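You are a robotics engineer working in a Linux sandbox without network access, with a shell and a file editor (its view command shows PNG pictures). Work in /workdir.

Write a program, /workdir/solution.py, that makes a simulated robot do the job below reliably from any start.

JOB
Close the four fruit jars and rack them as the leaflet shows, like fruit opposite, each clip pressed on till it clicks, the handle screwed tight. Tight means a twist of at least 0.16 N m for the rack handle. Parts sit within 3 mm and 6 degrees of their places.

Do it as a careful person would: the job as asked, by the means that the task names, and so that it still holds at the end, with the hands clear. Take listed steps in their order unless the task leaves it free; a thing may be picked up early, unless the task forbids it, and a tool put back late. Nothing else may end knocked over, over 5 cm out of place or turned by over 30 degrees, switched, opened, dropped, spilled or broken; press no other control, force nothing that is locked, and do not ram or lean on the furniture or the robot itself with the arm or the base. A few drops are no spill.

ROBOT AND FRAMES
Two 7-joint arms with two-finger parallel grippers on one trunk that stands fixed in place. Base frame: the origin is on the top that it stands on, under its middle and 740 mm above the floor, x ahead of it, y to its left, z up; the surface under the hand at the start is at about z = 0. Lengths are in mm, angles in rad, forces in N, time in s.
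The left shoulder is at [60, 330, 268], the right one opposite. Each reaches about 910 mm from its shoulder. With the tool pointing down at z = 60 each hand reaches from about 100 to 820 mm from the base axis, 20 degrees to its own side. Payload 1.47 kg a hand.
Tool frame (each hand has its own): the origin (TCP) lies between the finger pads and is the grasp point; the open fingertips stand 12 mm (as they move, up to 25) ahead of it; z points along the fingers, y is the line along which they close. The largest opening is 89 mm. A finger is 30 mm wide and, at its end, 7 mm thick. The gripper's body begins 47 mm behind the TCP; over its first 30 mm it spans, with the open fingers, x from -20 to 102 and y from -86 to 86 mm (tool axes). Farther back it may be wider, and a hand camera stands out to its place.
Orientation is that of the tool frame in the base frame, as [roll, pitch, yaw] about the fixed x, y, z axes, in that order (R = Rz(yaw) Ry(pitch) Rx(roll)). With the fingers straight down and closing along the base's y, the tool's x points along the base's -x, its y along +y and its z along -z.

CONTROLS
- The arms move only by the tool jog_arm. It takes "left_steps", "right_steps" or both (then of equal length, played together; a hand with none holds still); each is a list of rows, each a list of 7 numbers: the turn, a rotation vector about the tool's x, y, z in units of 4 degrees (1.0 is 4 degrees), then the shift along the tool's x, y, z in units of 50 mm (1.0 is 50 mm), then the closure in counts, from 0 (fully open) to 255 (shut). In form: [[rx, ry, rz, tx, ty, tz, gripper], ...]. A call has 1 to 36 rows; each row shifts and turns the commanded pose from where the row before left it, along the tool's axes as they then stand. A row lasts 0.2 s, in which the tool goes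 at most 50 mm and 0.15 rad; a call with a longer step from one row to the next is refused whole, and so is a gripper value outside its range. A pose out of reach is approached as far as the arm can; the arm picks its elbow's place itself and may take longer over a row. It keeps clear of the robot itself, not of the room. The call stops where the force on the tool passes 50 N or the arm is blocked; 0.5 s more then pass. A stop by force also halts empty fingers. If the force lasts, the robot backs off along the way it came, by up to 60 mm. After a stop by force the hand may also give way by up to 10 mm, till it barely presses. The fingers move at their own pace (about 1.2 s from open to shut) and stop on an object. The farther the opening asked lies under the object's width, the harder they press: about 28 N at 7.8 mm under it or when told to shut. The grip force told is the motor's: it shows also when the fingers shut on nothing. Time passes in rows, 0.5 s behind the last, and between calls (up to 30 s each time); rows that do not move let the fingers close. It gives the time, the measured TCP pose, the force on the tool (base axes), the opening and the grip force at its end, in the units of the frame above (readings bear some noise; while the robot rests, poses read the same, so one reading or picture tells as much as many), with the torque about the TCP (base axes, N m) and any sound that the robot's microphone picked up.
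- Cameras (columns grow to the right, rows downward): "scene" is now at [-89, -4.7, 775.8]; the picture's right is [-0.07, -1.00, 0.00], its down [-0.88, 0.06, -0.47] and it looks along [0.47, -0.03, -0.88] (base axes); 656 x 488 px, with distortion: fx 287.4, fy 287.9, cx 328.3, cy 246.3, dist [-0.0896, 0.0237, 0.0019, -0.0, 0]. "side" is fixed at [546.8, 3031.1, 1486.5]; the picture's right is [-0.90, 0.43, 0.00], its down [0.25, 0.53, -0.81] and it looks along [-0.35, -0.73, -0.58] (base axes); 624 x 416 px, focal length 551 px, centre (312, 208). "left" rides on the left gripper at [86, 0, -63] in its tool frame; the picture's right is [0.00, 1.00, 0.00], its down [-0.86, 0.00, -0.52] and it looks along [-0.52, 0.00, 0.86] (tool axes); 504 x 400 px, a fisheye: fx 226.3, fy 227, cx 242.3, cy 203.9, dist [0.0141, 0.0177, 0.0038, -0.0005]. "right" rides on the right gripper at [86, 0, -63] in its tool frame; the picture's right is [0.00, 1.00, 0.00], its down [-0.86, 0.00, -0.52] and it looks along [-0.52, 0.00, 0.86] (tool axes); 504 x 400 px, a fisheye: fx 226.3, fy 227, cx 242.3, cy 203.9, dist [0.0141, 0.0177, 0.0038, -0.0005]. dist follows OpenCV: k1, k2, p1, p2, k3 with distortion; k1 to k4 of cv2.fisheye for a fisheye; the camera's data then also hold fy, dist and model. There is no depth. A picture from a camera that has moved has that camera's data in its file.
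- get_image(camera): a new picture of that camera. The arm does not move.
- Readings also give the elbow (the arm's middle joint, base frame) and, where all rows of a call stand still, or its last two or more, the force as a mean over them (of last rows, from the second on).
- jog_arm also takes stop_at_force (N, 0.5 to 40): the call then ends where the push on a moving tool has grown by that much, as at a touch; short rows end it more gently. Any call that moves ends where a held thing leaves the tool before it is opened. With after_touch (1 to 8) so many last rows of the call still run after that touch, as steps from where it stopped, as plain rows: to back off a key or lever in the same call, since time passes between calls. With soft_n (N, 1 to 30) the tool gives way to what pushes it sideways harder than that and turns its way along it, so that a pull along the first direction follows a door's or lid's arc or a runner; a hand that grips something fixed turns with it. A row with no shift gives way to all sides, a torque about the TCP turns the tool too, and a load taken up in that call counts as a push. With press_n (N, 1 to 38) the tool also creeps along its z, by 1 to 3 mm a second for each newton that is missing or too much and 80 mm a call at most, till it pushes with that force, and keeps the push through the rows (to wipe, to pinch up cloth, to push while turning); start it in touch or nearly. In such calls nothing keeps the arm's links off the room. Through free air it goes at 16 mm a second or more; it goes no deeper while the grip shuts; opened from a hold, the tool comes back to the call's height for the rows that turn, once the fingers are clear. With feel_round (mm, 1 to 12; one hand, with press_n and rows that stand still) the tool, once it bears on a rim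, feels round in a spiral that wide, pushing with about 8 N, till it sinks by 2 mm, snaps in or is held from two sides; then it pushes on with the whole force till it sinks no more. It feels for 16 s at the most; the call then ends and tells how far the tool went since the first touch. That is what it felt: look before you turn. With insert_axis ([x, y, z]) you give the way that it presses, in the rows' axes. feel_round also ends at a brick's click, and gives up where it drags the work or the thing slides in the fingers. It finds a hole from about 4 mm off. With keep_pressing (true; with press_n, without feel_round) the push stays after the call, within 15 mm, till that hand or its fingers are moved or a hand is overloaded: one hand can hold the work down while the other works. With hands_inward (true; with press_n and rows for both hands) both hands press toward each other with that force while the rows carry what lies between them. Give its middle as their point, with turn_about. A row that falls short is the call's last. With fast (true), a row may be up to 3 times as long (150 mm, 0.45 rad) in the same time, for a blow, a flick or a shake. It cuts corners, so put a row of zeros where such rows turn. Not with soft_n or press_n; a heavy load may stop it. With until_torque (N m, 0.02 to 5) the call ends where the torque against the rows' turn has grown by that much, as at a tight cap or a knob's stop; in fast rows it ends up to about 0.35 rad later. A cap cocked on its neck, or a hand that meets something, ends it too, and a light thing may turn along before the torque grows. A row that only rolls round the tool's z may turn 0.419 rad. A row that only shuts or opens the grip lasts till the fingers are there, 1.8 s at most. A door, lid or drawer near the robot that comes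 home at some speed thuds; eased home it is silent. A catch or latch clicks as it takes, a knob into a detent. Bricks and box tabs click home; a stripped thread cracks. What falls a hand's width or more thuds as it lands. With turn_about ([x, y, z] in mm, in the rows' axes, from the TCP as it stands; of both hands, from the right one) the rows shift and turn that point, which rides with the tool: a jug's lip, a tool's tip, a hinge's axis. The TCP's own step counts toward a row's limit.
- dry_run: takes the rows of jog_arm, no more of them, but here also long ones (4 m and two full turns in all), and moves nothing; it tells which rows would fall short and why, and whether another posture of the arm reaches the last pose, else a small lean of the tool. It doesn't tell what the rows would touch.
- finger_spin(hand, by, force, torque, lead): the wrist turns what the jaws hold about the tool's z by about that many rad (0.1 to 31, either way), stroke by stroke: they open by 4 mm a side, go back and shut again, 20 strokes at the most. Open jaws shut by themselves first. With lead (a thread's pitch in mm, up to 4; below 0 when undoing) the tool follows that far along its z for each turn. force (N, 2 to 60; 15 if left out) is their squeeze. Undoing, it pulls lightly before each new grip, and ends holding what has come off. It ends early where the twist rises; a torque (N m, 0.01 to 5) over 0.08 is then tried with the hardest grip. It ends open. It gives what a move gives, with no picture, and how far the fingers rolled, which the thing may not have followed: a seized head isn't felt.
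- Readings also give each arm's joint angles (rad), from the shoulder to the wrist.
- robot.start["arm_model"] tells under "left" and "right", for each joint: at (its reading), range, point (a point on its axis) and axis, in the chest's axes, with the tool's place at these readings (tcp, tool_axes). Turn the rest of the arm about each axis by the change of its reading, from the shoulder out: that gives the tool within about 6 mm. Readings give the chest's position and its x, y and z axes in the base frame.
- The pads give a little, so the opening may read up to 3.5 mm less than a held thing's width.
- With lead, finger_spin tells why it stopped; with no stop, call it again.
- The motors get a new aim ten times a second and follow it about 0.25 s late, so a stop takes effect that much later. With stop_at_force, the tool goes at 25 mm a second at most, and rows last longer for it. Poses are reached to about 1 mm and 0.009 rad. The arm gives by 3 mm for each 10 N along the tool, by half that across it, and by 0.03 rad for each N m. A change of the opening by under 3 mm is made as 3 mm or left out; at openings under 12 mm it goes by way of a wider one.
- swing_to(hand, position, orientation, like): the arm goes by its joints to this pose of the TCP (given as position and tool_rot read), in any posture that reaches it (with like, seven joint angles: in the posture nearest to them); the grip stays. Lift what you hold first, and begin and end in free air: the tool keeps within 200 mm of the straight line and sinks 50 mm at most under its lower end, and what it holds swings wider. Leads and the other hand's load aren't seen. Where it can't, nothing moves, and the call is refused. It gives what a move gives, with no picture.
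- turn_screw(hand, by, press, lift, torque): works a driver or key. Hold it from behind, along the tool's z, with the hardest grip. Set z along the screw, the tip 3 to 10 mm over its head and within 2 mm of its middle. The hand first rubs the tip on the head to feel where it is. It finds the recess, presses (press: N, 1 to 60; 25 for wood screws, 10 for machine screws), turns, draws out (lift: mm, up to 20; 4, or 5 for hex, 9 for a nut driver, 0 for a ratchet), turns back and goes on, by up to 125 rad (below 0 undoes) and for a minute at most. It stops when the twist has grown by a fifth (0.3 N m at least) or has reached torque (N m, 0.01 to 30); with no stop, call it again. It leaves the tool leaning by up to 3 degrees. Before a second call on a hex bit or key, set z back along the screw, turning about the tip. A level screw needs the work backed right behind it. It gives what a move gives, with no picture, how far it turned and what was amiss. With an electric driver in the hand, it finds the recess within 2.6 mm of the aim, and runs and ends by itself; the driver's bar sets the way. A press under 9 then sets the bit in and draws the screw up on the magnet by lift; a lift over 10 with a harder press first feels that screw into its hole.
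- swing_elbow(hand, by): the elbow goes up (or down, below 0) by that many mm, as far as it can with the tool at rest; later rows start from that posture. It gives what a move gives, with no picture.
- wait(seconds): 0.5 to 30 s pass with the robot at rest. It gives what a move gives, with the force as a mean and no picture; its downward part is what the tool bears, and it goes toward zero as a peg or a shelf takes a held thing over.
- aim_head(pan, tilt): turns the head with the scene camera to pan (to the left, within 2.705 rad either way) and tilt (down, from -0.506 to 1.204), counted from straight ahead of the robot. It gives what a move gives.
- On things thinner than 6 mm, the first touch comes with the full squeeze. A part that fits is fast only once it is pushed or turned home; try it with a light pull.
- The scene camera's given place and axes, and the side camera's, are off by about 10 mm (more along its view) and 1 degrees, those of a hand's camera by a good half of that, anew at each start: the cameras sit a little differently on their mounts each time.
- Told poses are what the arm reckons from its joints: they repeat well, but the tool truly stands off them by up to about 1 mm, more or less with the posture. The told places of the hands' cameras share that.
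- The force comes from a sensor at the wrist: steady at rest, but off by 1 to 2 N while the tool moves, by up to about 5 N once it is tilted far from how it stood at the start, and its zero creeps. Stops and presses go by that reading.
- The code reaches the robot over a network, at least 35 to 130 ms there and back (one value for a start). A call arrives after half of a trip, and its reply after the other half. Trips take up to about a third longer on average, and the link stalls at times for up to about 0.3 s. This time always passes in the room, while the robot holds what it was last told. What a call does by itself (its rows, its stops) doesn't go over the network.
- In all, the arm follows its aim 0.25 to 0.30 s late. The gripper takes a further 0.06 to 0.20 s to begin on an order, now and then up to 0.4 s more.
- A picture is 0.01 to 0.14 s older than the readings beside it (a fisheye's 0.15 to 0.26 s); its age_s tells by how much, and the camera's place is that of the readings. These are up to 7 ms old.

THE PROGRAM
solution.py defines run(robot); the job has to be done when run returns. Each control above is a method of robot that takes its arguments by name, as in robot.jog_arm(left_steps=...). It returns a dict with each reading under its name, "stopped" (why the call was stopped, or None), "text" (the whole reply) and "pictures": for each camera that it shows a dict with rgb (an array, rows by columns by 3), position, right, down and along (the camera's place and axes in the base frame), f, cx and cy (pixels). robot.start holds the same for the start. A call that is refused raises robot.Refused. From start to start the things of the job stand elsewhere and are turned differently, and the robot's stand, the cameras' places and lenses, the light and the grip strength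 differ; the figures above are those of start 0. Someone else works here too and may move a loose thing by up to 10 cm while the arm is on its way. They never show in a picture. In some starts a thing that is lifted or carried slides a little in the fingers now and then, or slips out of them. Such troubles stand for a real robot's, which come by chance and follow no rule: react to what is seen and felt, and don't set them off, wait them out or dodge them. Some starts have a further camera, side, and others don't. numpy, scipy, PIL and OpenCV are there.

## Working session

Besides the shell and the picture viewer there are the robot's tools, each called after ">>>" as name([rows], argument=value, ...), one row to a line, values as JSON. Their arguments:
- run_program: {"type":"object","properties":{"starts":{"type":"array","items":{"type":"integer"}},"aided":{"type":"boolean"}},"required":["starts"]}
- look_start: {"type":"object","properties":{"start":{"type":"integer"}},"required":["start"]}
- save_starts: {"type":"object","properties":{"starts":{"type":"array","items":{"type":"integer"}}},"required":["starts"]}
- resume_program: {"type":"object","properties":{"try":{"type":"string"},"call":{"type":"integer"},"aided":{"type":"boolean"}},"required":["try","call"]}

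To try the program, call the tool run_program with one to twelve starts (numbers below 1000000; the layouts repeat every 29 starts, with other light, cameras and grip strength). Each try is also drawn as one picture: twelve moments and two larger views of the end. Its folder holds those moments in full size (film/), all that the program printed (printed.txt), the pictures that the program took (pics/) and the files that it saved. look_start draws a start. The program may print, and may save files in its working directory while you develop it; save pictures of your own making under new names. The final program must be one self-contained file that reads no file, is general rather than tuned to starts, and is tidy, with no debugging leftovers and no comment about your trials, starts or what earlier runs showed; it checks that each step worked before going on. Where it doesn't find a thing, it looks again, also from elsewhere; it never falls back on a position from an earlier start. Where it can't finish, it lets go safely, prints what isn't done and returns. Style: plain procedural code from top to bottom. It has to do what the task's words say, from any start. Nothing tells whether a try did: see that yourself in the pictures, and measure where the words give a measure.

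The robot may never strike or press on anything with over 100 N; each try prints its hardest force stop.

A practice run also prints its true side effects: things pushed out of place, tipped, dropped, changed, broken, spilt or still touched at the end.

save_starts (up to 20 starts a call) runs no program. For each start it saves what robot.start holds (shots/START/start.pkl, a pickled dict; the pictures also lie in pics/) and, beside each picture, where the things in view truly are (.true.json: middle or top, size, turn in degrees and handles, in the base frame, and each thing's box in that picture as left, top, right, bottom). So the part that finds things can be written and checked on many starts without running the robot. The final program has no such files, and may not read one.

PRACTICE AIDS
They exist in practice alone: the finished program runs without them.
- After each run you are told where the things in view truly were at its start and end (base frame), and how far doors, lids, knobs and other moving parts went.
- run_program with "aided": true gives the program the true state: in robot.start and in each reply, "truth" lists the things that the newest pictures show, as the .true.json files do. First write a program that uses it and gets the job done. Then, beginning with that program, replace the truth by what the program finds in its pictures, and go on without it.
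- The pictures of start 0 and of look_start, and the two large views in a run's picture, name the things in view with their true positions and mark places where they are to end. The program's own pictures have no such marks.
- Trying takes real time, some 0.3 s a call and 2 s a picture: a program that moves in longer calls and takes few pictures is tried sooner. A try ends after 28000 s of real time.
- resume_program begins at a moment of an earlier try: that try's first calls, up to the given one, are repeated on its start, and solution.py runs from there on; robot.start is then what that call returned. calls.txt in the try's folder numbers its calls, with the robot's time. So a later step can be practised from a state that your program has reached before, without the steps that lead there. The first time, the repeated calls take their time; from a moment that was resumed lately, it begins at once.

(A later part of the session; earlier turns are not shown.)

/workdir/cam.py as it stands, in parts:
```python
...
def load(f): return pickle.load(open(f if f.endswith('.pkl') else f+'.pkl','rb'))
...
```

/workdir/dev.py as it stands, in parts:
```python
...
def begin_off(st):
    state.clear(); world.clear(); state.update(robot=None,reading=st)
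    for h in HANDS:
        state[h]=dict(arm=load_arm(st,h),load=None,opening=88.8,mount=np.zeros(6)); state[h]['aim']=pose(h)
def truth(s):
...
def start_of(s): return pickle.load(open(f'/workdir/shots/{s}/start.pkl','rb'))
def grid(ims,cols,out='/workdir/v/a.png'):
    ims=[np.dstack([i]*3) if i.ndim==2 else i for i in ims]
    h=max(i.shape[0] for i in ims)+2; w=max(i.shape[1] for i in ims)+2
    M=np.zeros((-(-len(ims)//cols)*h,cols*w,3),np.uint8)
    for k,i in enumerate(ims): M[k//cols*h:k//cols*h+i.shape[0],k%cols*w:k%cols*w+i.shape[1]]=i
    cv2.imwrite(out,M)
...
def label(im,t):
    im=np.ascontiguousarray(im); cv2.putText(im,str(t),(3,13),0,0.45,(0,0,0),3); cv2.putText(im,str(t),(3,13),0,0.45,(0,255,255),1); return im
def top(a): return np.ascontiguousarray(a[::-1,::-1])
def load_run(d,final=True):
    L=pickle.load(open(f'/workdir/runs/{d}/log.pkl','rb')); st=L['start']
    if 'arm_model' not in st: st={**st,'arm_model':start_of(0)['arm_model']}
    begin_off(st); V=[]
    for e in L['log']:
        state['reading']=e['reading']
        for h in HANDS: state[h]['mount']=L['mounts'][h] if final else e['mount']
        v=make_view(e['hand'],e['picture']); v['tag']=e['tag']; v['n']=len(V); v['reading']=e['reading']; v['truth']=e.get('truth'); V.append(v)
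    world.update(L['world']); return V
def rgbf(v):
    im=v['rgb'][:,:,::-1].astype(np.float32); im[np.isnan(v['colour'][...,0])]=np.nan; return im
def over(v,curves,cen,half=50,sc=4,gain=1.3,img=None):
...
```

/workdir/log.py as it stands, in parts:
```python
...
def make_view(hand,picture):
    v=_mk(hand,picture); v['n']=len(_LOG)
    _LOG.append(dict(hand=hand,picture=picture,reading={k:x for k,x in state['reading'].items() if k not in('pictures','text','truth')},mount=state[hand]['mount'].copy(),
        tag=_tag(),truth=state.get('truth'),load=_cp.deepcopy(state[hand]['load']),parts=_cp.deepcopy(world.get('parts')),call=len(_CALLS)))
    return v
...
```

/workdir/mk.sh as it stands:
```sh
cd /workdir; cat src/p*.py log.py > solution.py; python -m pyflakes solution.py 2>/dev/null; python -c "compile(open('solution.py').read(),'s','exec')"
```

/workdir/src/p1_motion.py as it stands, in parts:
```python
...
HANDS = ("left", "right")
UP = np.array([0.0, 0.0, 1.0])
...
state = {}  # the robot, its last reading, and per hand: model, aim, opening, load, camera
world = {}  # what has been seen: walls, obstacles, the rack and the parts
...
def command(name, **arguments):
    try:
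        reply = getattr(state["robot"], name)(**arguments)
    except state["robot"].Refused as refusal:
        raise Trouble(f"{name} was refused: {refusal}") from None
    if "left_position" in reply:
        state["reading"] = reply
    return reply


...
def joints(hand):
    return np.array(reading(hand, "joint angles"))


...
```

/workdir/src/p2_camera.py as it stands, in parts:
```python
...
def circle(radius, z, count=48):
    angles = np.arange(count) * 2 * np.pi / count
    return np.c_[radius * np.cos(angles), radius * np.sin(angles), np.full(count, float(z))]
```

```bash
cd /workdir
sed -e "s/'kind': //g; s/'at': //g; s/'score': /s/g; s/'standing': /st/g; s/'yaw': /y/g; s/[{}']//g; s/np.float64//g" runs/029_start0/trace.txt | cut -c1-210 | head -130
```

```text
== ck0 0.0 survey ()
52 v15 calibrate (right, 5, [-2.259, 0.41, 3.327, -0.008, -0.005, 0.011], rack, [412.9, -77.2, 0.0], y-2.57) [1.4s]
79 v20 calibrate (left, 5, [-5.037, 5.592, 6.461, -0.002, 0.014, 0.011], rack, [413.3, -75.9, 0.0], y-2.98) [1.0s]
79 v20 take_stock [rack, [413.3, -75.9, 0.0], y-2.98, cherry, [227.0, -3.5, 0.0], s0.8, cherry, [423.6, 326.2, 0.0], s0.75, plum, [138.4, -61.5, 0.0], s0.74, plum, [143.6, 145.5, 0.0], s0.71, lid, [279.5, 315.8
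== ck1 79.2 add_round (0, cherry)
79 v20 plan_pick (cherry, True, (left, size: 56.8, opening: 76, cost: 1.0, gap: 39.97, tilt, 0)) [0.3s]
87 v21 see_again (cherry, [227.0, -3.5, 0.0], s0.8, ->, cherry, [228.1, -3.5, 0.0], s0.79) [0.0s]
97 v21 pick (cherry, size: 56.8, opening: 76, [-0.2, -0.0, 62.3], 57.6) [0.1s]
100 v22 see_rack (True, rack, [412.1, -75.8, 0.0], y-3.3) [0.0s]
108 v22 lower ([458.6, -34.4, 8.0], got, [458.5, -34.0, 8.1]) [0.0s]
== ck2 112.1 add_round (1, plum)
112 v23 plan_pick (plum, True, (left, size: 56.8, opening: 76, cost: 1.15, gap: 40.0, tilt, 0)) [0.3s]
116 v24 see_again (plum, [138.4, -61.5, 0.0], s0.74, ->, plum, [139.1, -61.7, 0.0], s0.87) [0.0s]
128 v24 pick (plum, size: 56.8, opening: 76, [-0.1, -0.4, 62.3], 57.1) [0.1s]
130 v25 see_rack (True, rack, [413.3, -76.1, 0.0], y-1.99) [0.1s]
139 v25 lower ([370.9, -30.6, 8.0], got, [370.9, -30.2, 7.9]) [0.0s]
== ck3 142.6 add_round (2, cherry)
143 v26 plan_pick (cherry, True, (left, size: 56.8, opening: 76, cost: 3.75, gap: 13.88, tilt, 30)) [0.3s]
147 v27 see_again (cherry, [423.6, 326.2, 0.0], s0.75, ->, cherry, [420.1, 333.2, 0.0], s0.38) [0.0s]
158 v27 pick (cherry, size: 56.8, opening: 76, [28.1, -0.0, 55.6], 56.8) [0.1s]
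162 v28 see_rack (True, rack, [412.9, -74.9, 0.0], y-2.74) [0.1s]
243 lower TROUBLE the cherry wont go down into its place
255 v29 lower ([220.0, -80.0, 0.0], got, [220.0, -80.9, 0.1]) [0.0s]
259 v29 plan_pick (cherry, True, (left, size: 56.8, opening: 76, cost: 1.05, gap: 40.0, tilt, 0)) [0.3s]
262 v30 see_again (cherry, [220.0, -80.9, 0.0], y-0.17, stnp.True_, ->, cherry, [222.3, -86.3, 0.0], s0.62) [0.0s]
274 v30 pick (cherry, size: 56.8, opening: 76, [0.3, 0.4, 61.3], 56.8) [0.1s]
275 v31 see_rack (True, rack, [414.4, -76.0, 0.0], y-2.42) [0.1s]
294 v31 lower ([368.6, -118.1, 8.0], got, [369.4, -115.9, 8.5]) [0.1s]
== ck4 297.2 add_round (3, plum)
297 v32 plan_pick (plum, True, (left, size: 56.8, opening: 76, cost: 3.14, gap: 40.0, tilt, 15)) [0.3s]
302 v33 see_again (plum, [143.6, 145.5, 0.0], s0.71, ->, plum, [145.8, 146.7, 0.0], s0.56) [0.0s]
312 pick TROUBLE the plum isnt in the fingers
345 v41 see_rack (True, rack, [412.7, -77.1, 0.0], y-2.42) [0.3s]
345 v41 take_stock [rack, [412.7, -77.1, 0.0], y-2.42, board, [363.0, -326.4, 0.0], y1.3, plum, [63.8, 116.0, 0.0], s0.62, lid, [243.9, 129.4, 0.0], s0.87, lid, [367.4, 115.6, 0.0], s0.87, lid, [280.0, 315.6, 0
345 v41 plan_pick (plum, True, (right, size: 56.8, opening: 76, cost: 2.85, gap: 31.79, tilt, 15)) [0.4s]
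354 v42 see_again (plum, [63.8, 116.0, 0.0], s0.62, ->, plum, [65.1, 112.4, 0.0], s0.61) [0.0s]
365 v42 pick (plum, size: 56.8, opening: 76, [15.1, 0.6, 60.9], 57.6) [0.1s]
369 v43 see_rack (True, rack, [411.7, -77.2, 0.0], y-3.7) [0.1s]
383 v43 lower ([452.7, -123.9, 8.0], got, [454.2, -123.1, 11.6]) [0.1s]
== ck5 386.2 add_round (0, ring)
386 v44 plan_pick (ring, True, (right, size: 10.4, opening: 22, cost: 2.53, gap: 19.46, tilt, 0)) [0.3s]
390 v45 see_again (ring, [319.6, -376.0, 16.0], s0.81, ->, ring, [319.6, -377.9, 19.7], s0.83) [0.1s]
401 v45 pick (ring, size: 10.4, opening: 22, [0.0, 23.2, 24.5], 10.9) [0.2s]
403 v46 see_rack (True, rack, [413.2, -78.0, 0.0], y-1.83) [0.1s]
412 v46 lower ([458.5, -35.4, 77.0], got, [458.5, -35.1, 76.5]) [0.0s]
== ck6 415.6 add_round (1, ring)
416 v47 plan_pick (ring, True, (right, size: 10.4, opening: 22, cost: 1.85, gap: 16.72, tilt, 0)) [0.3s]
420 v48 see_again (ring, [409.7, -374.4, 15.5], s0.82, ->, ring, [408.8, -375.9, 19.6], s0.82) [0.1s]
432 v48 pick (ring, size: 10.4, opening: 22, [-0.0, 23.2, 24.5], 10.9) [0.2s]
434 v49 see_rack (True, rack, [412.5, -78.0, 0.0], y-2.31) [0.1s]
442 v49 lower ([370.3, -32.2, 77.0], got, [370.7, -31.8, 76.8]) [0.0s]
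== ck7 445.1 add_round (2, ring)
445 v50 plan_pick (ring, True, (right, size: 10.4, opening: 22, cost: 2.44, gap: 33.71, tilt, 0)) [0.2s]
449 v51 see_again (ring, [317.5, -286.5, 16.3], s0.82, ->, ring, [319.4, -286.6, 19.1], s0.83) [0.1s]
462 v51 pick (ring, size: 10.4, opening: 22, [-0.0, 23.2, 24.5], 10.9) [0.2s]
463 v52 see_rack (True, rack, [413.2, -76.9, 0.0], y-2.12) [0.1s]
472 v52 lower ([367.6, -119.2, 77.0], got, [367.7, -118.0, 76.8]) [0.0s]
== ck8 475.6 add_round (3, ring)
476 v53 plan_pick (ring, True, (right, size: 10.4, opening: 22, cost: 1.4, gap: 40.0, tilt, 0)) [0.2s]
478 v54 see_again (ring, [407.4, -285.0, 15.7], s0.84, ->, ring, [408.9, -285.1, 19.3], s0.81) [0.1s]
492 v54 pick (ring, size: 10.4, opening: 22, [0.0, -23.2, 24.5], 10.9) [0.2s]
493 v55 see_rack (True, rack, [413.2, -77.0, 0.0], y-2.6) [0.1s]
502 v55 lower ([455.2, -122.9, 77.0], got, [455.4, -122.9, 76.8]) [0.0s]
== ck9 505.5 add_round (0, lid)
506 v56 plan_pick (lid, True, (right, size: 56.8, opening: 76, cost: 1.11, gap: 39.2, tilt, 0)) [0.3s]
509 v57 see_again (lid, [367.4, 115.6, 0.0], s0.87, ->, lid, [367.6, 115.8, 0.0], s0.69) [0.0s]
521 v57 pick (lid, size: 56.8, opening: 76, [-0.0, 0.1, 24.7], 57.1) [0.1s]
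523 v58 see_rack (True, rack, [413.3, -78.6, 0.0], y-2.28) [0.1s]
531 v58 lower ([459.0, -36.3, 71.0], got, [459.6, -35.6, 70.8]) [0.0s]
== ck10 534.8 add_round (1, lid)
535 v59 plan_pick (lid, True, (right, size: 56.8, opening: 76, cost: 1.06, gap: 39.2, tilt, 0)) [0.3s]
539 v60 see_again (lid, [243.9, 129.4, 0.0], s0.87, ->, lid, [244.4, 128.2, 0.0], s0.67) [0.0s]
550 v60 pick (lid, size: 56.8, opening: 76, [0.1, -0.1, 24.3], 57.1) [0.1s]
551 v61 see_rack (True, rack, [413.8, -77.2, 0.0], y-2.41) [0.1s]
560 v61 lower ([371.7, -31.4, 71.0], got, [372.3, -31.2, 71.0]) [0.0s]
== ck11 563.5 add_round (2, lid)
564 v62 plan_pick (lid, True, (right, size: 56.8, opening: 76, cost: 1.15, gap: 39.2, tilt, 0)) [0.3s]
568 v63 see_again (lid, [388.9, 219.0, 0.0], s0.83, ->, lid, [389.4, 219.0, 0.0], s0.68) [0.0s]
581 v63 pick (lid, size: 56.8, opening: 76, [-0.6, 0.4, 24.2], 57.1) [0.1s]
585 v64 see_rack (True, rack, [414.0, -76.6, 0.0], y-3.02) [0.1s]
594 v64 lower ([367.8, -118.2, 71.0], got, [367.8, -118.2, 71.1]) [0.0s]
== ck12 597.0 add_round (3, lid)
597 v65 plan_pick (lid, True, (right, size: 56.8, opening: 76, cost: 2.3, gap: 39.2, tilt, 0)) [0.3s]
602 v66 see_again (lid, [280.0, 315.6, 0.0], s0.86, ->, lid, [278.6, 314.6, 0.0], s0.7) [0.0s]
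615 v66 pick (lid, size: 56.8, opening: 76, [0.0, 0.1, 25.6], 56.8) [0.1s]
619 v67 see_rack (True, rack, [412.7, -76.6, 0.0], y-3.82) [0.1s]
628 v67 lower ([453.7, -123.4, 71.0], got, [453.6, -123.2, 74.2]) [0.0s]
== ck13 632.7 add_clip (0, clip)
660 v77 note_clips [clip, [512.5, -363.4, 0.0], y348.67, stFalse, s0.53, clip, [496.1, -260.2, 0.0], y111.19, stFalse, s0.51, clip, [603.1, -358.3, 0.0], y274.32, stFalse, s0.51, clip, [419.5, -489.0, 0.0], y37
660 v77 plan_pick (clip, True, None) [0.0s]
660 v77 plan_pick (clip, False, None) [0.0s]
660 v77 plan_pick (clip, True, None) [0.3s]
660 v77 plan_pick (clip, False, (right, size: 64.4, opening: 78, cost: 2.47, gap: 13.74, tilt, 22)) [0.4s]
672 v78 see_again (clip, [512.5, -363.4, 0.0], y348.67, stFalse, s0.53, ->, clip, [512.5, -362.9, 0.0], y348.58, stFalse, s0.63) [0.0s]
684 v78 pick (clip, size: 64.4, opening: 78, [14.9, -0.4, 24.3], 64.4) [0.3s]
698 v79 lower ([277.3, 24.8, 8.0], got, [276.8, 24.5, 8.2]) [0.0s]
702 v79 plan_pick (clip, True, (right, size: 64.4, opening: 78, cost: 2.53, gap: 37.59, tilt, 22)) [0.3s]
708 v80 see_again (clip, [255.5, 43.4, 0.0], y48.5, stnp.False_, ->, clip, [253.4, 43.8, 0.0], y48.12, stnp.False_, s0.47) [0.0s]
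718 v80 pick (clip, size: 64.4, opening: 78, [-14.5, -0.3, 24.9], 64.4) [0.1s]
730 v81 lower ([200.0, 0.0, 0.0], got, [200.1, 0.3, -0.2]) [0.0s]
734 v81 plan_pick (clip, True, (right, size: 14.8, opening: 28, cost: 1.56, gap: 40.0, tilt, 0)) [0.1s]
739 v82 see_again (clip, [200.1, 0.3, 0.0], y119.86, stnp.True_, ->, clip, [198.8, -1.2, 0.0], y119.14, stnp.True_, s0.36) [0.0s]
752 v82 pick (clip, size: 14.8, opening: 28, [0.0, 0.0, 54.0], 14.8) [0.1s]
754 v83 see_rack (True, rack, [412.1, -76.7, 0.0], y-4.01) [0.1s]
763 v83 lower ([459.1, -35.9, 59.4], got, [459.6, -35.6, 59.4]) [0.0s]
   ! 768.0 add_clip/press_home/shift/glide snap 
769 v83 press_home (14.0, [458.8, -35.5, 112.6]) [0.0s]
== ck14 772.6 add_clip (1, clip)
773 v84 plan_pick (clip, True, None) [0.1s]
773 v84 plan_pick (clip, False, (right, size: 13.5, opening: 26, cost: 5.13, gap: 6.4, tilt, 0)) [0.4s]
781 v85 see_again (clip, [603.1, -358.3, 0.0], y274.32, stFalse, s0.51, ->, clip, [603.1, -358.9, 0.0], y275.64, stFalse, s0.64) [0.0s]
792 v85 pick (clip, size: 13.5, opening: 26, [0.5, 35.0, 17.9], 14.8) [0.5s]
808 v86 lower ([350.0, 99.2, 8.0], got, [350.2, 99.9, 8.0]) [0.0s]
812 v86 plan_pick (clip, True, (right, size: 64.4, opening: 78, cost: 2.41, gap: 37.59, tilt, 22)) [0.4s]
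817 v87 see_again (clip, [362.6, 125.6, 0.0], y-25.75, stnp.False_, ->, clip, [360.6, 127.5, 0.0], y-25.46, stnp.False_, s0.5) [0.0s]
829 v87 pick (clip, size: 64.4, opening: 78, [-15.7, -0.9, 25.1], 64.4) [0.1s]
842 v88 lower ([180.0, -20.0, 0.0], got, [180.0, -20.7, -0.4]) [0.0s]
846 v88 plan_pick (clip, True, (right, size: 14.8, opening: 28, cost: 1.74, gap: 40.0, tilt, 0)) [0.1s]
851 v89 see_again (clip, [180.0, -20.7, 0.0], y119.91, stnp.True_, ->, clip, [178.1, -21.0, 0.0], y119.19, stnp.True_, s0.39) [0.0s]
862 v89 pick (clip, size: 14.8, opening: 28, [0.0, 0.0, 54.0], 15.1) [0.1s]
865 v90 see_rack (True, rack, [413.3, -77.2, 0.0], y-2.7) [0.1s]
874 v90 lower ([371.5, -31.2, 59.4], got, [371.6, -31.2, 59.3]) [0.0s]
   ! 878.5 add_clip/press_home/shift/glide snap 
879 v90 press_home (15.9, [371.9, -30.7, 112.4]) [0.1s]
== ck15 882.9 add_clip (2, clip)
883 v91 plan_pick (clip, True, (right, size: 64.4, opening: 78, cost: 4.18, gap: 7.08, tilt, 30)) [0.3s]
894 v92 see_again (clip, [496.1, -260.2, 0.0], y111.19, stFalse, s0.51, ->, clip, [495.9, -259.9, 0.0], y113.71, stFalse, s0.38) [0.0s]
907 v92 pick (clip, size: 64.4, opening: 78, [-11.5, 0.2, 28.3], 64.8) [0.6s]
927 v93 lower ([260.0, 120.0, 0.0], got, [259.6, 120.4, -0.5]) [0.0s]
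931 v93 plan_pick (clip, True, (right, size: 14.8, opening: 28, cost: 1.54, gap: 40.0, tilt, 0)) [0.1s]
```

```bash
cd /workdir && python - <<'EOF'
s=open('dev.py').read()
a=s.index('def load_run'); b=s.index('def rgbf')
s=s[:a]+'''def load_log(d): return pickle.load(open(f'/workdir/runs/{d}/log.pkl','rb'))
def load_run(d,final=True,only=None):
    L=load_log(d); st=L['start']
    if 'arm_model' not in st: st={**st,'arm_model':start_of(0)['arm_model']}
    begin_off(st); V=[]
    for h in HANDS:
        if 'arms' in L: state[h]['arm']=L['arms'][h]
        if L.get('wood',{}).get(h) is not None: state[h]['wood']=L['wood'][h]
    for n,e in enumerate(L['log']):
        if only and not only(n,e): continue
        state['reading']=e['reading']
        for h in HANDS: state[h]['mount']=L['mounts'][h] if final else e['mount']
        v=make_view(e['hand'],e['picture']); v.update(n=n,**{k:e.get(k) for k in('tag','reading','truth','load','parts','call')}); V.append(v)
    world.update(L['world']); return V
def at_view(v):
    state['reading']=v['reading']; state[v['hand']]['load']=v['load']; state['working']=v['hand']
    if v['parts']:
        import copy; world['parts']=copy.deepcopy(v['parts']); world['rack']=world['parts'][0]
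NAMES={'cherry':'cherry jar','plum':'yellow plum jar','lid':'glass lid','ring':'rubber ring','clip':'spring clip','rack':'preserving rack'}
def nearest(T,kind,p): 
    return min((t for t in T if t['name']==NAMES[kind]),key=lambda t:np.linalg.norm(np.array(t['centre'])-p))
def tool_of(rd,h): return np.array(rd[h+'_position']),Rotation.from_euler('xyz',rd[h+'_tool_rot']).as_matrix()
'''+s[b:]
s=s.replace("mount=np.zeros(6)); state","mount=np.zeros(6),rest=joints(h)); state")
open('dev.py','w').write(s)
EOF
cat > ev.py <<'EOF'
# events from truth: in-hand drift, and moves of things not held
exec(open('/workdir/dev.py').read())
for d in sys.argv[1:]:
    L=load_log(d); print('#',d); prev=None; held=None
    for n,c in enumerate(L['calls']):
        T=c['truth']; rd=c['reading']; h=c['hand']
        if not T or not h or h+'_position' not in rd: continue
        p,r=tool_of(rd,h); ld=c['load']; idx=None
        if ld and ld['kind']!='handle':
            if held is None or held['kind']!=ld['kind']:
                t=nearest(T,ld['kind'],p+r@ld['at']); held=dict(kind=ld['kind'],i=T.index(t),last=None)
                if np.linalg.norm(np.array(t['centre'])-p-r@ld['at'])>60: held['i']=None
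            idx=held['i']
            if idx is not None:
                t=T[idx]; q=(np.array(t['centre'])-p)@r
                if held['last'] is None: held['last']=q; held['tilt']=t['tilt']
                elif np.linalg.norm(q-held['last'])>2.2 or (ld['kind']!='clip' and abs(t['tilt']-held['tilt'])>4):
                    print(f"  {n} {rd['time']:.0f}s {c['tag'][-40:]} {ld['kind']} in hand {np.round(held['last'],1)}->{np.round(q,1)} tilt {held['tilt']}->{t['tilt']} w {rd[h+'_grip_width']} z {p[2]:.0f}"); held['last']=q; held['tilt']=t['tilt']
        else: held=None
        if prev and len(prev)==len(T):
            for i,(a,b) in enumerate(zip(prev,T)):
                if i!=idx and np.linalg.norm(np.array(a['centre'])-b['centre'])>(12 if 'let_go' in c['tag'] else 5): print(f"  {n} {rd['time']:.0f}s {c['tag'][-40:]} MOVED {a['name']} {a['centre']}->{b['centre']} yaw {a['yaw']}->{b['yaw']} tilt {b['tilt']} tcp {np.round(p)}")
        prev=T
EOF
python ev.py 029_start0 029_start5 029_start14 | cut -c1-230; tail -1 runs/029_start*/trace.txt
```

```text
# 029_start0
  229 306s add_round/fetch/pick/settle/glide MOVED yellow plum jar [147.0, 145.0, 35.0]->[67.0, 114.0, 35.0] yaw 39.0->36.0 tilt 0 tcp [147. 144.  69.]
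  435 617s d/bring_to_rack/carry_to/hover_at/travel lid in hand [-3.3 -0.9 18.7]->[-2.4 -0.5 18.9] tilt 0->5 w 56.8 z 160
  436 619s d/bring_to_rack/carry_to/hover_at/travel lid in hand [-2.4 -0.5 18.9]->[-3.   0.4 19. ] tilt 5->0 w 56.8 z 181
  579 847s add_clip/fetch/pick/grip MOVED glass lid [380.0, -31.0, 79.0]->[374.0, -32.0, 78.0] yaw 39.0->39.0 tilt 0 tcp [262.  28.  56.]
  621 917s /fetch/set_down/carry_to/hover_at/travel clip in hand [ 6.  -0.7 17.9]->[ 8.  -0.2 16.9] tilt 90->35 w 64.4 z 208
# 029_start5
  47 70s survey/calibrate/look_at/hover_at/travel MOVED spring clip [242.0, -701.0, 8.0]->[610.0, -570.0, 8.0] yaw 171.0->-23.0 tilt 90 tcp [ 457. -225.  111.]
  47 70s survey/calibrate/look_at/hover_at/travel MOVED spring clip [610.0, -570.0, 8.0]->[507.0, -520.0, 10.0] yaw -23.0->-98.0 tilt 91 tcp [ 457. -225.  111.]
  49 72s survey/calibrate/look_at/hover_at/travel MOVED rubber ring [309.0, -570.0, 18.0]->[313.0, 72.0, 7.0] yaw -90.0->-1.0 tilt 0 tcp [ 471. -224.  181.]
  49 72s survey/calibrate/look_at/hover_at/travel MOVED glass lid [313.0, 72.0, 7.0]->[317.0, -16.0, 35.0] yaw -1.0->-88.0 tilt 0 tcp [ 471. -224.  181.]
  49 72s survey/calibrate/look_at/hover_at/travel MOVED cherry jar [317.0, -16.0, 35.0]->[399.0, -480.0, 18.0] yaw -88.0->-90.0 tilt 0 tcp [ 471. -224.  181.]
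  49 72s survey/calibrate/look_at/hover_at/travel MOVED rubber ring [399.0, -480.0, 18.0]->[276.0, -98.0, 7.0] yaw -90.0->-178.0 tilt 0 tcp [ 471. -224.  181.]
  49 72s survey/calibrate/look_at/hover_at/travel MOVED glass lid [276.0, -98.0, 7.0]->[409.0, 97.0, 35.0] yaw -178.0->-140.0 tilt 0 tcp [ 471. -224.  181.]
  49 72s survey/calibrate/look_at/hover_at/travel MOVED yellow plum jar [409.0, 97.0, 35.0]->[399.0, -570.0, 18.0] yaw -140.0->-90.0 tilt 0 tcp [ 471. -224.  181.]
  49 72s survey/calibrate/look_at/hover_at/travel MOVED rubber ring [399.0, -570.0, 18.0]->[430.0, -101.0, 7.0] yaw -90.0->-143.0 tilt 0 tcp [ 471. -224.  181.]
  49 72s survey/calibrate/look_at/hover_at/travel MOVED glass lid [430.0, -101.0, 7.0]->[610.0, -570.0, 8.0] yaw -143.0->-23.0 tilt 90 tcp [ 471. -224.  181.]
  49 72s survey/calibrate/look_at/hover_at/travel MOVED spring clip [125.0, -529.0, 8.0]->[495.0, -677.0, 8.0] yaw 79.0->-15.0 tilt 90 tcp [ 471. -224.  181.]
  49 72s survey/calibrate/look_at/hover_at/travel MOVED spring clip [610.0, -570.0, 8.0]->[507.0, -520.0, 10.0] yaw -23.0->-98.0 tilt 91 tcp [ 471. -224.  181.]
  49 72s survey/calibrate/look_at/hover_at/travel MOVED rack handle [507.0, -520.0, 10.0]->[646.0, -290.0, 133.0] yaw -98.0->-90.0 tilt 0 tcp [ 471. -224.  181.]
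  51 75s survey/calibrate/look_at/hover_at/travel MOVED glass lid [313.0, 72.0, 7.0]->[309.0, -570.0, 18.0] yaw -1.0->-90.0 tilt 0 tcp [ 414. -252.  151.]
  51 75s survey/calibrate/look_at/hover_at/travel MOVED cherry jar [317.0, -16.0, 35.0]->[313.0, 72.0, 7.0] yaw -88.0->-1.0 tilt 0 tcp [ 414. -252.  151.]
  51 75s survey/calibrate/look_at/hover_at/travel MOVED rubber ring [399.0, -480.0, 18.0]->[317.0, -16.0, 35.0] yaw -90.0->-88.0 tilt 0 tcp [ 414. -252.  151.]
  51 75s survey/calibrate/look_at/hover_at/travel MOVED glass lid [276.0, -98.0, 7.0]->[399.0, -480.0, 18.0] yaw -178.0->-90.0 tilt 0 tcp [ 414. -252.  151.]
  51 75s survey/calibrate/look_at/hover_at/travel MOVED yellow plum jar [409.0, 97.0, 35.0]->[276.0, -98.0, 7.0] yaw -140.0->-178.0 tilt 0 tcp [ 414. -252.  151.]
  51 75s survey/calibrate/look_at/hover_at/travel MOVED rubber ring [399.0, -570.0, 18.0]->[409.0, 97.0, 35.0] yaw -90.0->-140.0 tilt 0 tcp [ 414. -252.  151.]
  51 75s survey/calibrate/look_at/hover_at/travel MOVED glass lid [430.0, -101.0, 7.0]->[399.0, -570.0, 18.0] yaw -143.0->-90.0 tilt 0 tcp [ 414. -252.  151.]
  51 75s survey/calibrate/look_at/hover_at/travel MOVED spring clip [610.0, -570.0, 8.0]->[430.0, -101.0, 7.0] yaw -23.0->-143.0 tilt 0 tcp [ 414. -252.  151.]
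  51 75s survey/calibrate/look_at/hover_at/travel MOVED spring clip [495.0, -677.0, 8.0]->[242.0, -701.0, 8.0] yaw -15.0->171.0 tilt 90 tcp [ 414. -252.  151.]
  51 75s survey/calibrate/look_at/hover_at/travel MOVED rack handle [507.0, -520.0, 10.0]->[610.0, -570.0, 8.0] yaw -98.0->-23.0 tilt 90 tcp [ 414. -252.  151.]
  51 75s survey/calibrate/look_at/hover_at/travel MOVED preserving leaflet [646.0, -290.0, 133.0]->[495.0, -677.0, 8.0] yaw -90.0->-15.0 tilt 90 tcp [ 414. -252.  151.]
  54 85s add_round/fetch/pick/grip MOVED rubber ring [399.0, -570.0, 18.0]->[430.0, -101.0, 7.0] yaw -90.0->-143.0 tilt 0 tcp [ 358. -276.  139.]
  54 85s add_round/fetch/pick/grip MOVED glass lid [430.0, -101.0, 7.0]->[125.0, -529.0, 8.0] yaw -143.0->79.0 tilt 90 tcp [ 358. -276.  139.]
  59 90s add_round/fetch/pick/glide MOVED glass lid [430.0, -101.0, 7.0]->[399.0, -570.0, 18.0] yaw -143.0->-90.0 tilt 0 tcp [184. -84. 147.]
  59 90s add_round/fetch/pick/glide MOVED spring clip [125.0, -529.0, 8.0]->[430.0, -101.0, 7.0] yaw 79.0->-143.0 tilt 0 tcp [184. -84. 147.]
  84 134s add_round/fetch/pick/glide MOVED spring clip [242.0, -701.0, 8.0]->[125.0, -529.0, 8.0] yaw 171.0->79.0 tilt 90 tcp [ 222. -445.  144.]
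  84 134s add_round/fetch/pick/glide MOVED spring clip [610.0, -570.0, 8.0]->[242.0, -701.0, 8.0] yaw -23.0->171.0 tilt 90 tcp [ 222. -445.  144.]
  84 134s add_round/fetch/pick/glide MOVED spring clip [495.0, -677.0, 8.0]->[610.0, -570.0, 8.0] yaw -15.0->-23.0 tilt 90 tcp [ 222. -445.  144.]
  96 154s add_round/fetch/pick/glide MOVED spring clip [125.0, -529.0, 8.0]->[242.0, -701.0, 8.0] yaw 79.0->171.0 tilt 90 tcp [410.  96. 147.]
  96 154s add_round/fetch/pick/glide MOVED spring clip [242.0, -701.0, 8.0]->[610.0, -570.0, 8.0] yaw 171.0->-23.0 tilt 90 tcp [410.  96. 147.]
  96 154s add_round/fetch/pick/glide MOVED spring clip [610.0, -570.0, 8.0]->[495.0, -677.0, 8.0] yaw -23.0->-15.0 tilt 90 tcp [410.  96. 147.]
  106 170s add_round/lower/glide MOVED spring clip [242.0, -701.0, 8.0]->[125.0, -529.0, 8.0] yaw 171.0->79.0 tilt 90 tcp [ 369. -233.  155.]
  106 170s add_round/lower/glide MOVED spring clip [610.0, -570.0, 8.0]->[242.0, -701.0, 8.0] yaw -23.0->171.0 tilt 90 tcp [ 369. -233.  155.]
  106 170s add_round/lower/glide MOVED spring clip [495.0, -677.0, 8.0]->[610.0, -570.0, 8.0] yaw -15.0->-23.0 tilt 90 tcp [ 369. -233.  155.]
  116 185s add_round/fetch/pick/glide MOVED yellow plum jar [214.0, -430.0, 35.0]->[309.0, -570.0, 18.0] yaw -61.0->-90.0 tilt 0 tcp [316. -17. 147.]
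  116 185s add_round/fetch/pick/glide MOVED rubber ring [309.0, -570.0, 18.0]->[313.0, 72.0, 7.0] yaw -90.0->-1.0 tilt 0 tcp [316. -17. 147.]
  116 185s add_round/fetch/pick/glide MOVED glass lid [313.0, 72.0, 7.0]->[317.0, -16.0, 35.0] yaw -1.0->-88.0 tilt 0 tcp [316. -17. 147.]
  116 185s add_round/fetch/pick/glide MOVED cherry jar [317.0, -16.0, 35.0]->[399.0, -480.0, 18.0] yaw -88.0->-90.0 tilt 0 tcp [316. -17. 147.]
  116 185s add_round/fetch/pick/glide MOVED rubber ring [399.0, -480.0, 18.0]->[276.0, -98.0, 7.0] yaw -90.0->-178.0 tilt 0 tcp [316. -17. 147.]
  116 185s add_round/fetch/pick/glide MOVED glass lid [276.0, -98.0, 7.0]->[370.0, -233.0, 43.0] yaw -178.0->70.0 tilt 0 tcp [316. -17. 147.]
  116 185s add_round/fetch/pick/glide MOVED yellow plum jar [370.0, -233.0, 43.0]->[399.0, -570.0, 18.0] yaw 70.0->-90.0 tilt 0 tcp [316. -17. 147.]
  116 185s add_round/fetch/pick/glide MOVED rubber ring [399.0, -570.0, 18.0]->[430.0, -101.0, 7.0] yaw -90.0->-143.0 tilt 0 tcp [316. -17. 147.]
  116 185s add_round/fetch/pick/glide MOVED glass lid [430.0, -101.0, 7.0]->[242.0, -701.0, 8.0] yaw -143.0->171.0 tilt 90 tcp [316. -17. 147.]
  116 185s add_round/fetch/pick/glide MOVED spring clip [125.0, -529.0, 8.0]->[610.0, -570.0, 8.0] yaw 79.0->-23.0 tilt 90 tcp [316. -17. 147.]
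  116 185s add_round/fetch/pick/glide MOVED spring clip [242.0, -701.0, 8.0]->[495.0, -677.0, 8.0] yaw 171.0->-15.0 tilt 90 tcp [316. -17. 147.]
  116 185s add_round/fetch/pick/glide MOVED spring clip [610.0, -570.0, 8.0]->[507.0, -520.0, 10.0] yaw -23.0->-98.0 tilt 91 tcp [316. -17. 147.]
  124 199s add_round/lower/glide cherry in hand [ 1.6  0.2 27.4]->[ 360.9 -168.3  149.9] tilt 0->0 w 57.6 z 155
  124 199s add_round/lower/glide MOVED rubber ring [309.0, -570.0, 18.0]->[214.0, -430.0, 35.0] yaw -90.0->-61.0 tilt 0 tcp [ 382. -321.  155.]
  124 199s add_round/lower/glide MOVED glass lid [313.0, 72.0, 7.0]->[309.0, -570.0, 18.0] yaw -1.0->-90.0 tilt 0 tcp [ 382. -321.  155.]
  124 199s add_round/lower/glide MOVED rubber ring [399.0, -480.0, 18.0]->[382.0, -319.0, 128.0] yaw -90.0->-58.0 tilt 0 tcp [ 382. -321.  155.]
  124 199s add_round/lower/glide MOVED glass lid [276.0, -98.0, 7.0]->[399.0, -480.0, 18.0] yaw -178.0->-90.0 tilt 0 tcp [ 382. -321.  155.]
  124 199s add_round/lower/glide MOVED yellow plum jar [370.0, -233.0, 43.0]->[276.0, -98.0, 7.0] yaw 70.0->-178.0 tilt 0 tcp [ 382. -321.  155.]
  124 199s add_round/lower/glide MOVED rubber ring [399.0, -570.0, 18.0]->[370.0, -233.0, 43.0] yaw -90.0->70.0 tilt 0 tcp [ 382. -321.  155.]
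  124 199s add_round/lower/glide MOVED glass lid [430.0, -101.0, 7.0]->[399.0, -570.0, 18.0] yaw -143.0->-90.0 tilt 0 tcp [ 382. -321.  155.]
  124 199s add_round/lower/glide MOVED spring clip [242.0, -701.0, 8.0]->[430.0, -101.0, 7.0] yaw 171.0->-143.0 tilt 0 tcp [ 382. -321.  155.]
  124 199s add_round/lower/glide MOVED spring clip [610.0, -570.0, 8.0]->[242.0, -701.0, 8.0] yaw -23.0->171.0 tilt 90 tcp [ 382. -321.  155.]
  124 199s add_round/lower/glide MOVED spring clip [495.0, -677.0, 8.0]->[610.0, -570.0, 8.0] yaw -15.0->-23.0 tilt 90 tcp [ 382. -321.  155.]
  124 199s add_round/lower/glide MOVED rack handle [507.0, -520.0, 10.0]->[495.0, -677.0, 8.0] yaw -98.0->-15.0 tilt 90 tcp [ 382. -321.  155.]
  125 202s add_round/lower/settle/glide cherry in hand [ 360.9 -168.3  149.9]->[ 360.6 -168.9   80.7] tilt 0->0 w 57.6 z 86
  125 202s add_round/lower/settle/glide MOVED cherry jar [382.0, -319.0, 128.0]->[383.0, -319.0, 59.0] yaw -58.0->-58.0 tilt 0 tcp [ 382. -320.   86.]
  126 204s add_round/lower/feel/shift/glide cherry in hand [ 360.6 -168.9   80.7]->[ 360.9 -169.1   75.1] tilt 0->0 w 57.6 z 82
  126 204s add_round/lower/feel/shift/glide MOVED cherry jar [383.0, -319.0, 59.0]->[382.0, -319.0, 54.0] yaw -58.0->-58.0 tilt 0 tcp [ 382. -321.   82.]
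  127 205s add_round/lower/glide cherry in hand [ 360.9 -169.1   75.1]->[ 359.9 -171.4   80.8] tilt 0->0 w 57.6 z 86
  127 205s add_round/lower/glide MOVED cherry jar [382.0, -319.0, 54.0]->[384.0, -319.0, 59.0] yaw -58.0->-58.0 tilt 0 tcp [ 384. -320.   86.]
  131 210s add_round/lower/feel/shift/glide cherry in hand [ 359.9 -171.4   80.8]->[ 361.1 -170.5   65.1] tilt 0->0 w 57.6 z 70
  131 210s add_round/lower/feel/shift/glide MOVED cherry jar [384.0, -320.0, 59.0]->[384.0, -320.0, 43.0] yaw -58.0->-58.0 tilt 0 tcp [ 384. -321.   70.]
  141 226s rch_for/overview/look_at/hover_at/travel MOVED spring clip [242.0, -701.0, 8.0]->[125.0, -529.0, 8.0] yaw 171.0->79.0 tilt 90 tcp [433. 400. 356.]
  141 226s rch_for/overview/look_at/hover_at/travel MOVED spring clip [610.0, -570.0, 8.0]->[242.0, -701.0, 8.0] yaw -23.0->171.0 tilt 90 tcp [433. 400. 356.]
  141 226s rch_for/overview/look_at/hover_at/travel MOVED spring clip [495.0, -677.0, 8.0]->[610.0, -570.0, 8.0] yaw -15.0->-23.0 tilt 90 tcp [433. 400. 356.]
  540 830s /fetch/set_down/carry_to/hover_at/travel clip in hand [ 7.1 -0.3 16.8]->[ 37.1 -61.9  96.9] tilt 90->107 w 37.4 z 150
  541 832s recover/grip clip in hand [ 37.1 -61.9  96.9]->[ 62.8 -60.1 106.6] tilt 107->85 w 78.5 z 150
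  607 926s p/bring_to_rack/carry_to/hover_at/travel clip in hand [ 0.7  0.3 34.3]->[-0.2  0.4 39.6] tilt 0->5 w 14.8 z 225
# 029_start14
  82 130s add_round/fetch/pick/settle/glide MOVED yellow plum jar [254.0, -32.0, 35.0]->[246.0, 66.0, 35.0] yaw 52.0->57.0 tilt 0 tcp [253. -33.  69.]
  218 319s add_round/lower/settle/glide plum in hand [ 2.  -0.  27.3]->[ 1.2  0.7 32.3] tilt 0->0 w 56.8 z 85
  254 357s add_round/lower/feel/shift/glide plum in hand [ 1.2  0.7 32.3]->[-0.6  0.2 31.6] tilt 0->5 w 56.8 z 84
  312 422s ecover/set_down/carry_to/hover_at/travel plum in hand [-0.6  0.2 31.6]->[ 0.1  0.8 38.4] tilt 5->5 w 56.8 z 147tail: option used in invalid context -- 1
```

```bash
cd /workdir
cat > ev.py <<'EOF'
# events from truth: in-hand drift, and moves of things not held
exec(open('/workdir/dev.py').read())
for d in sys.argv[1:]:
    L=load_log(d); print('#',d); prev=None; held=None; out=[]
    for n,c in enumerate(L['calls']):
        T=c['truth']; rd=c['reading']; h=c['hand']
        if not T or not h or h+'_position' not in rd: continue
        p,r=tool_of(rd,h); ld=c['load']; me=None; tag='/'.join(x for x in c['tag'].split('/') if x not in('glide','shift','hover_at','fetch'))[-36:]
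        if ld:
            S=[t for t in T if t['name']==NAMES.get(ld['kind'],'rack handle') and np.linalg.norm(np.array(t['centre'])-p)<130]
            if S:
                me=t=min(S,key=lambda t:np.linalg.norm(np.array(t['centre'])-p-r@ld['balls'][:,:3].mean(0))); q=(np.array(t['centre'])-p)@r
                if held is None: held=(q,t['tilt'])
                elif np.linalg.norm(q-held[0])>3 or (ld['kind'] not in('clip','handle') and abs(t['tilt']-held[1])>6):
                    out.append(f"  {rd['time']:.0f}s {tag} {ld['kind']} slid {np.round(r@(q-held[0]),0)} tilt {t['tilt']} w {rd[h+'_grip_width']} z {p[2]:.0f}"); held=(q,t['tilt'])
        else: held=None
        if prev and c['name']!='get_image' and len(prev)==len(T) and all(a['name']==b['name'] for a,b in zip(prev,T)):
            D=[(a,b) for a,b in zip(prev,T) if b is not me and np.linalg.norm(np.array(a['centre'])-b['centre'])>(12 if 'let_go' in c['tag'] else 5) and not any(b['centre']==x['centre'] for x in prev)]
            for a,b in D[:2]:
                if np.linalg.norm(np.array(a['centre'])-b['centre'])<160 or b['centre'][2]<a['centre'][2]-20: out.append(f"  {rd['time']:.0f}s {tag} MOVED {a['name']} {np.int_(a['centre'])}->{np.int_(b['centre'])} yaw {b['yaw']-a['yaw']} tilt {b['tilt']} tcp {np.int_(p)}")
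        prev=T
    print('\n'.join(out[:14]))
EOF
cat > t10.py <<'EOF'
exec(open('dev.py').read())
ims=[]
for d,ns in(('029_start0',(20,26,29,41,21,27)),('029_start14',(20,21,23,24,41,42))):
    V=load_run(d,only=lambda n,e:n in ns)
    for v in V:
        p,r=v['pose']; t=min((t for t in v['truth'] if 'jar' in t['name']),key=lambda t:np.linalg.norm(np.array(t['centre'])-p-r[:,2]*40)); c=np.array(t['centre'])-35*UP
        dist=np.linalg.norm(c+60*UP-v['place']); half=int(42/dist*227)
        ims.append(label(over(v,[c+circle(29,54,24),c+circle(29,60,24),c+circle(22,69,24),c+circle(18.5,62,24)],c+55*UP,half,190/half,1.3),f"{d[4:]} {v['n']} {v['tag'][-16:]}"))
grid(ims,4)
EOF
python t10.py; for d in 0 5 14; do tail -n1 runs/029_start$d/trace.txt; done
```

```text
real 984 cpu 40
real 1039 cpu 50
real 458 cpu 21
```

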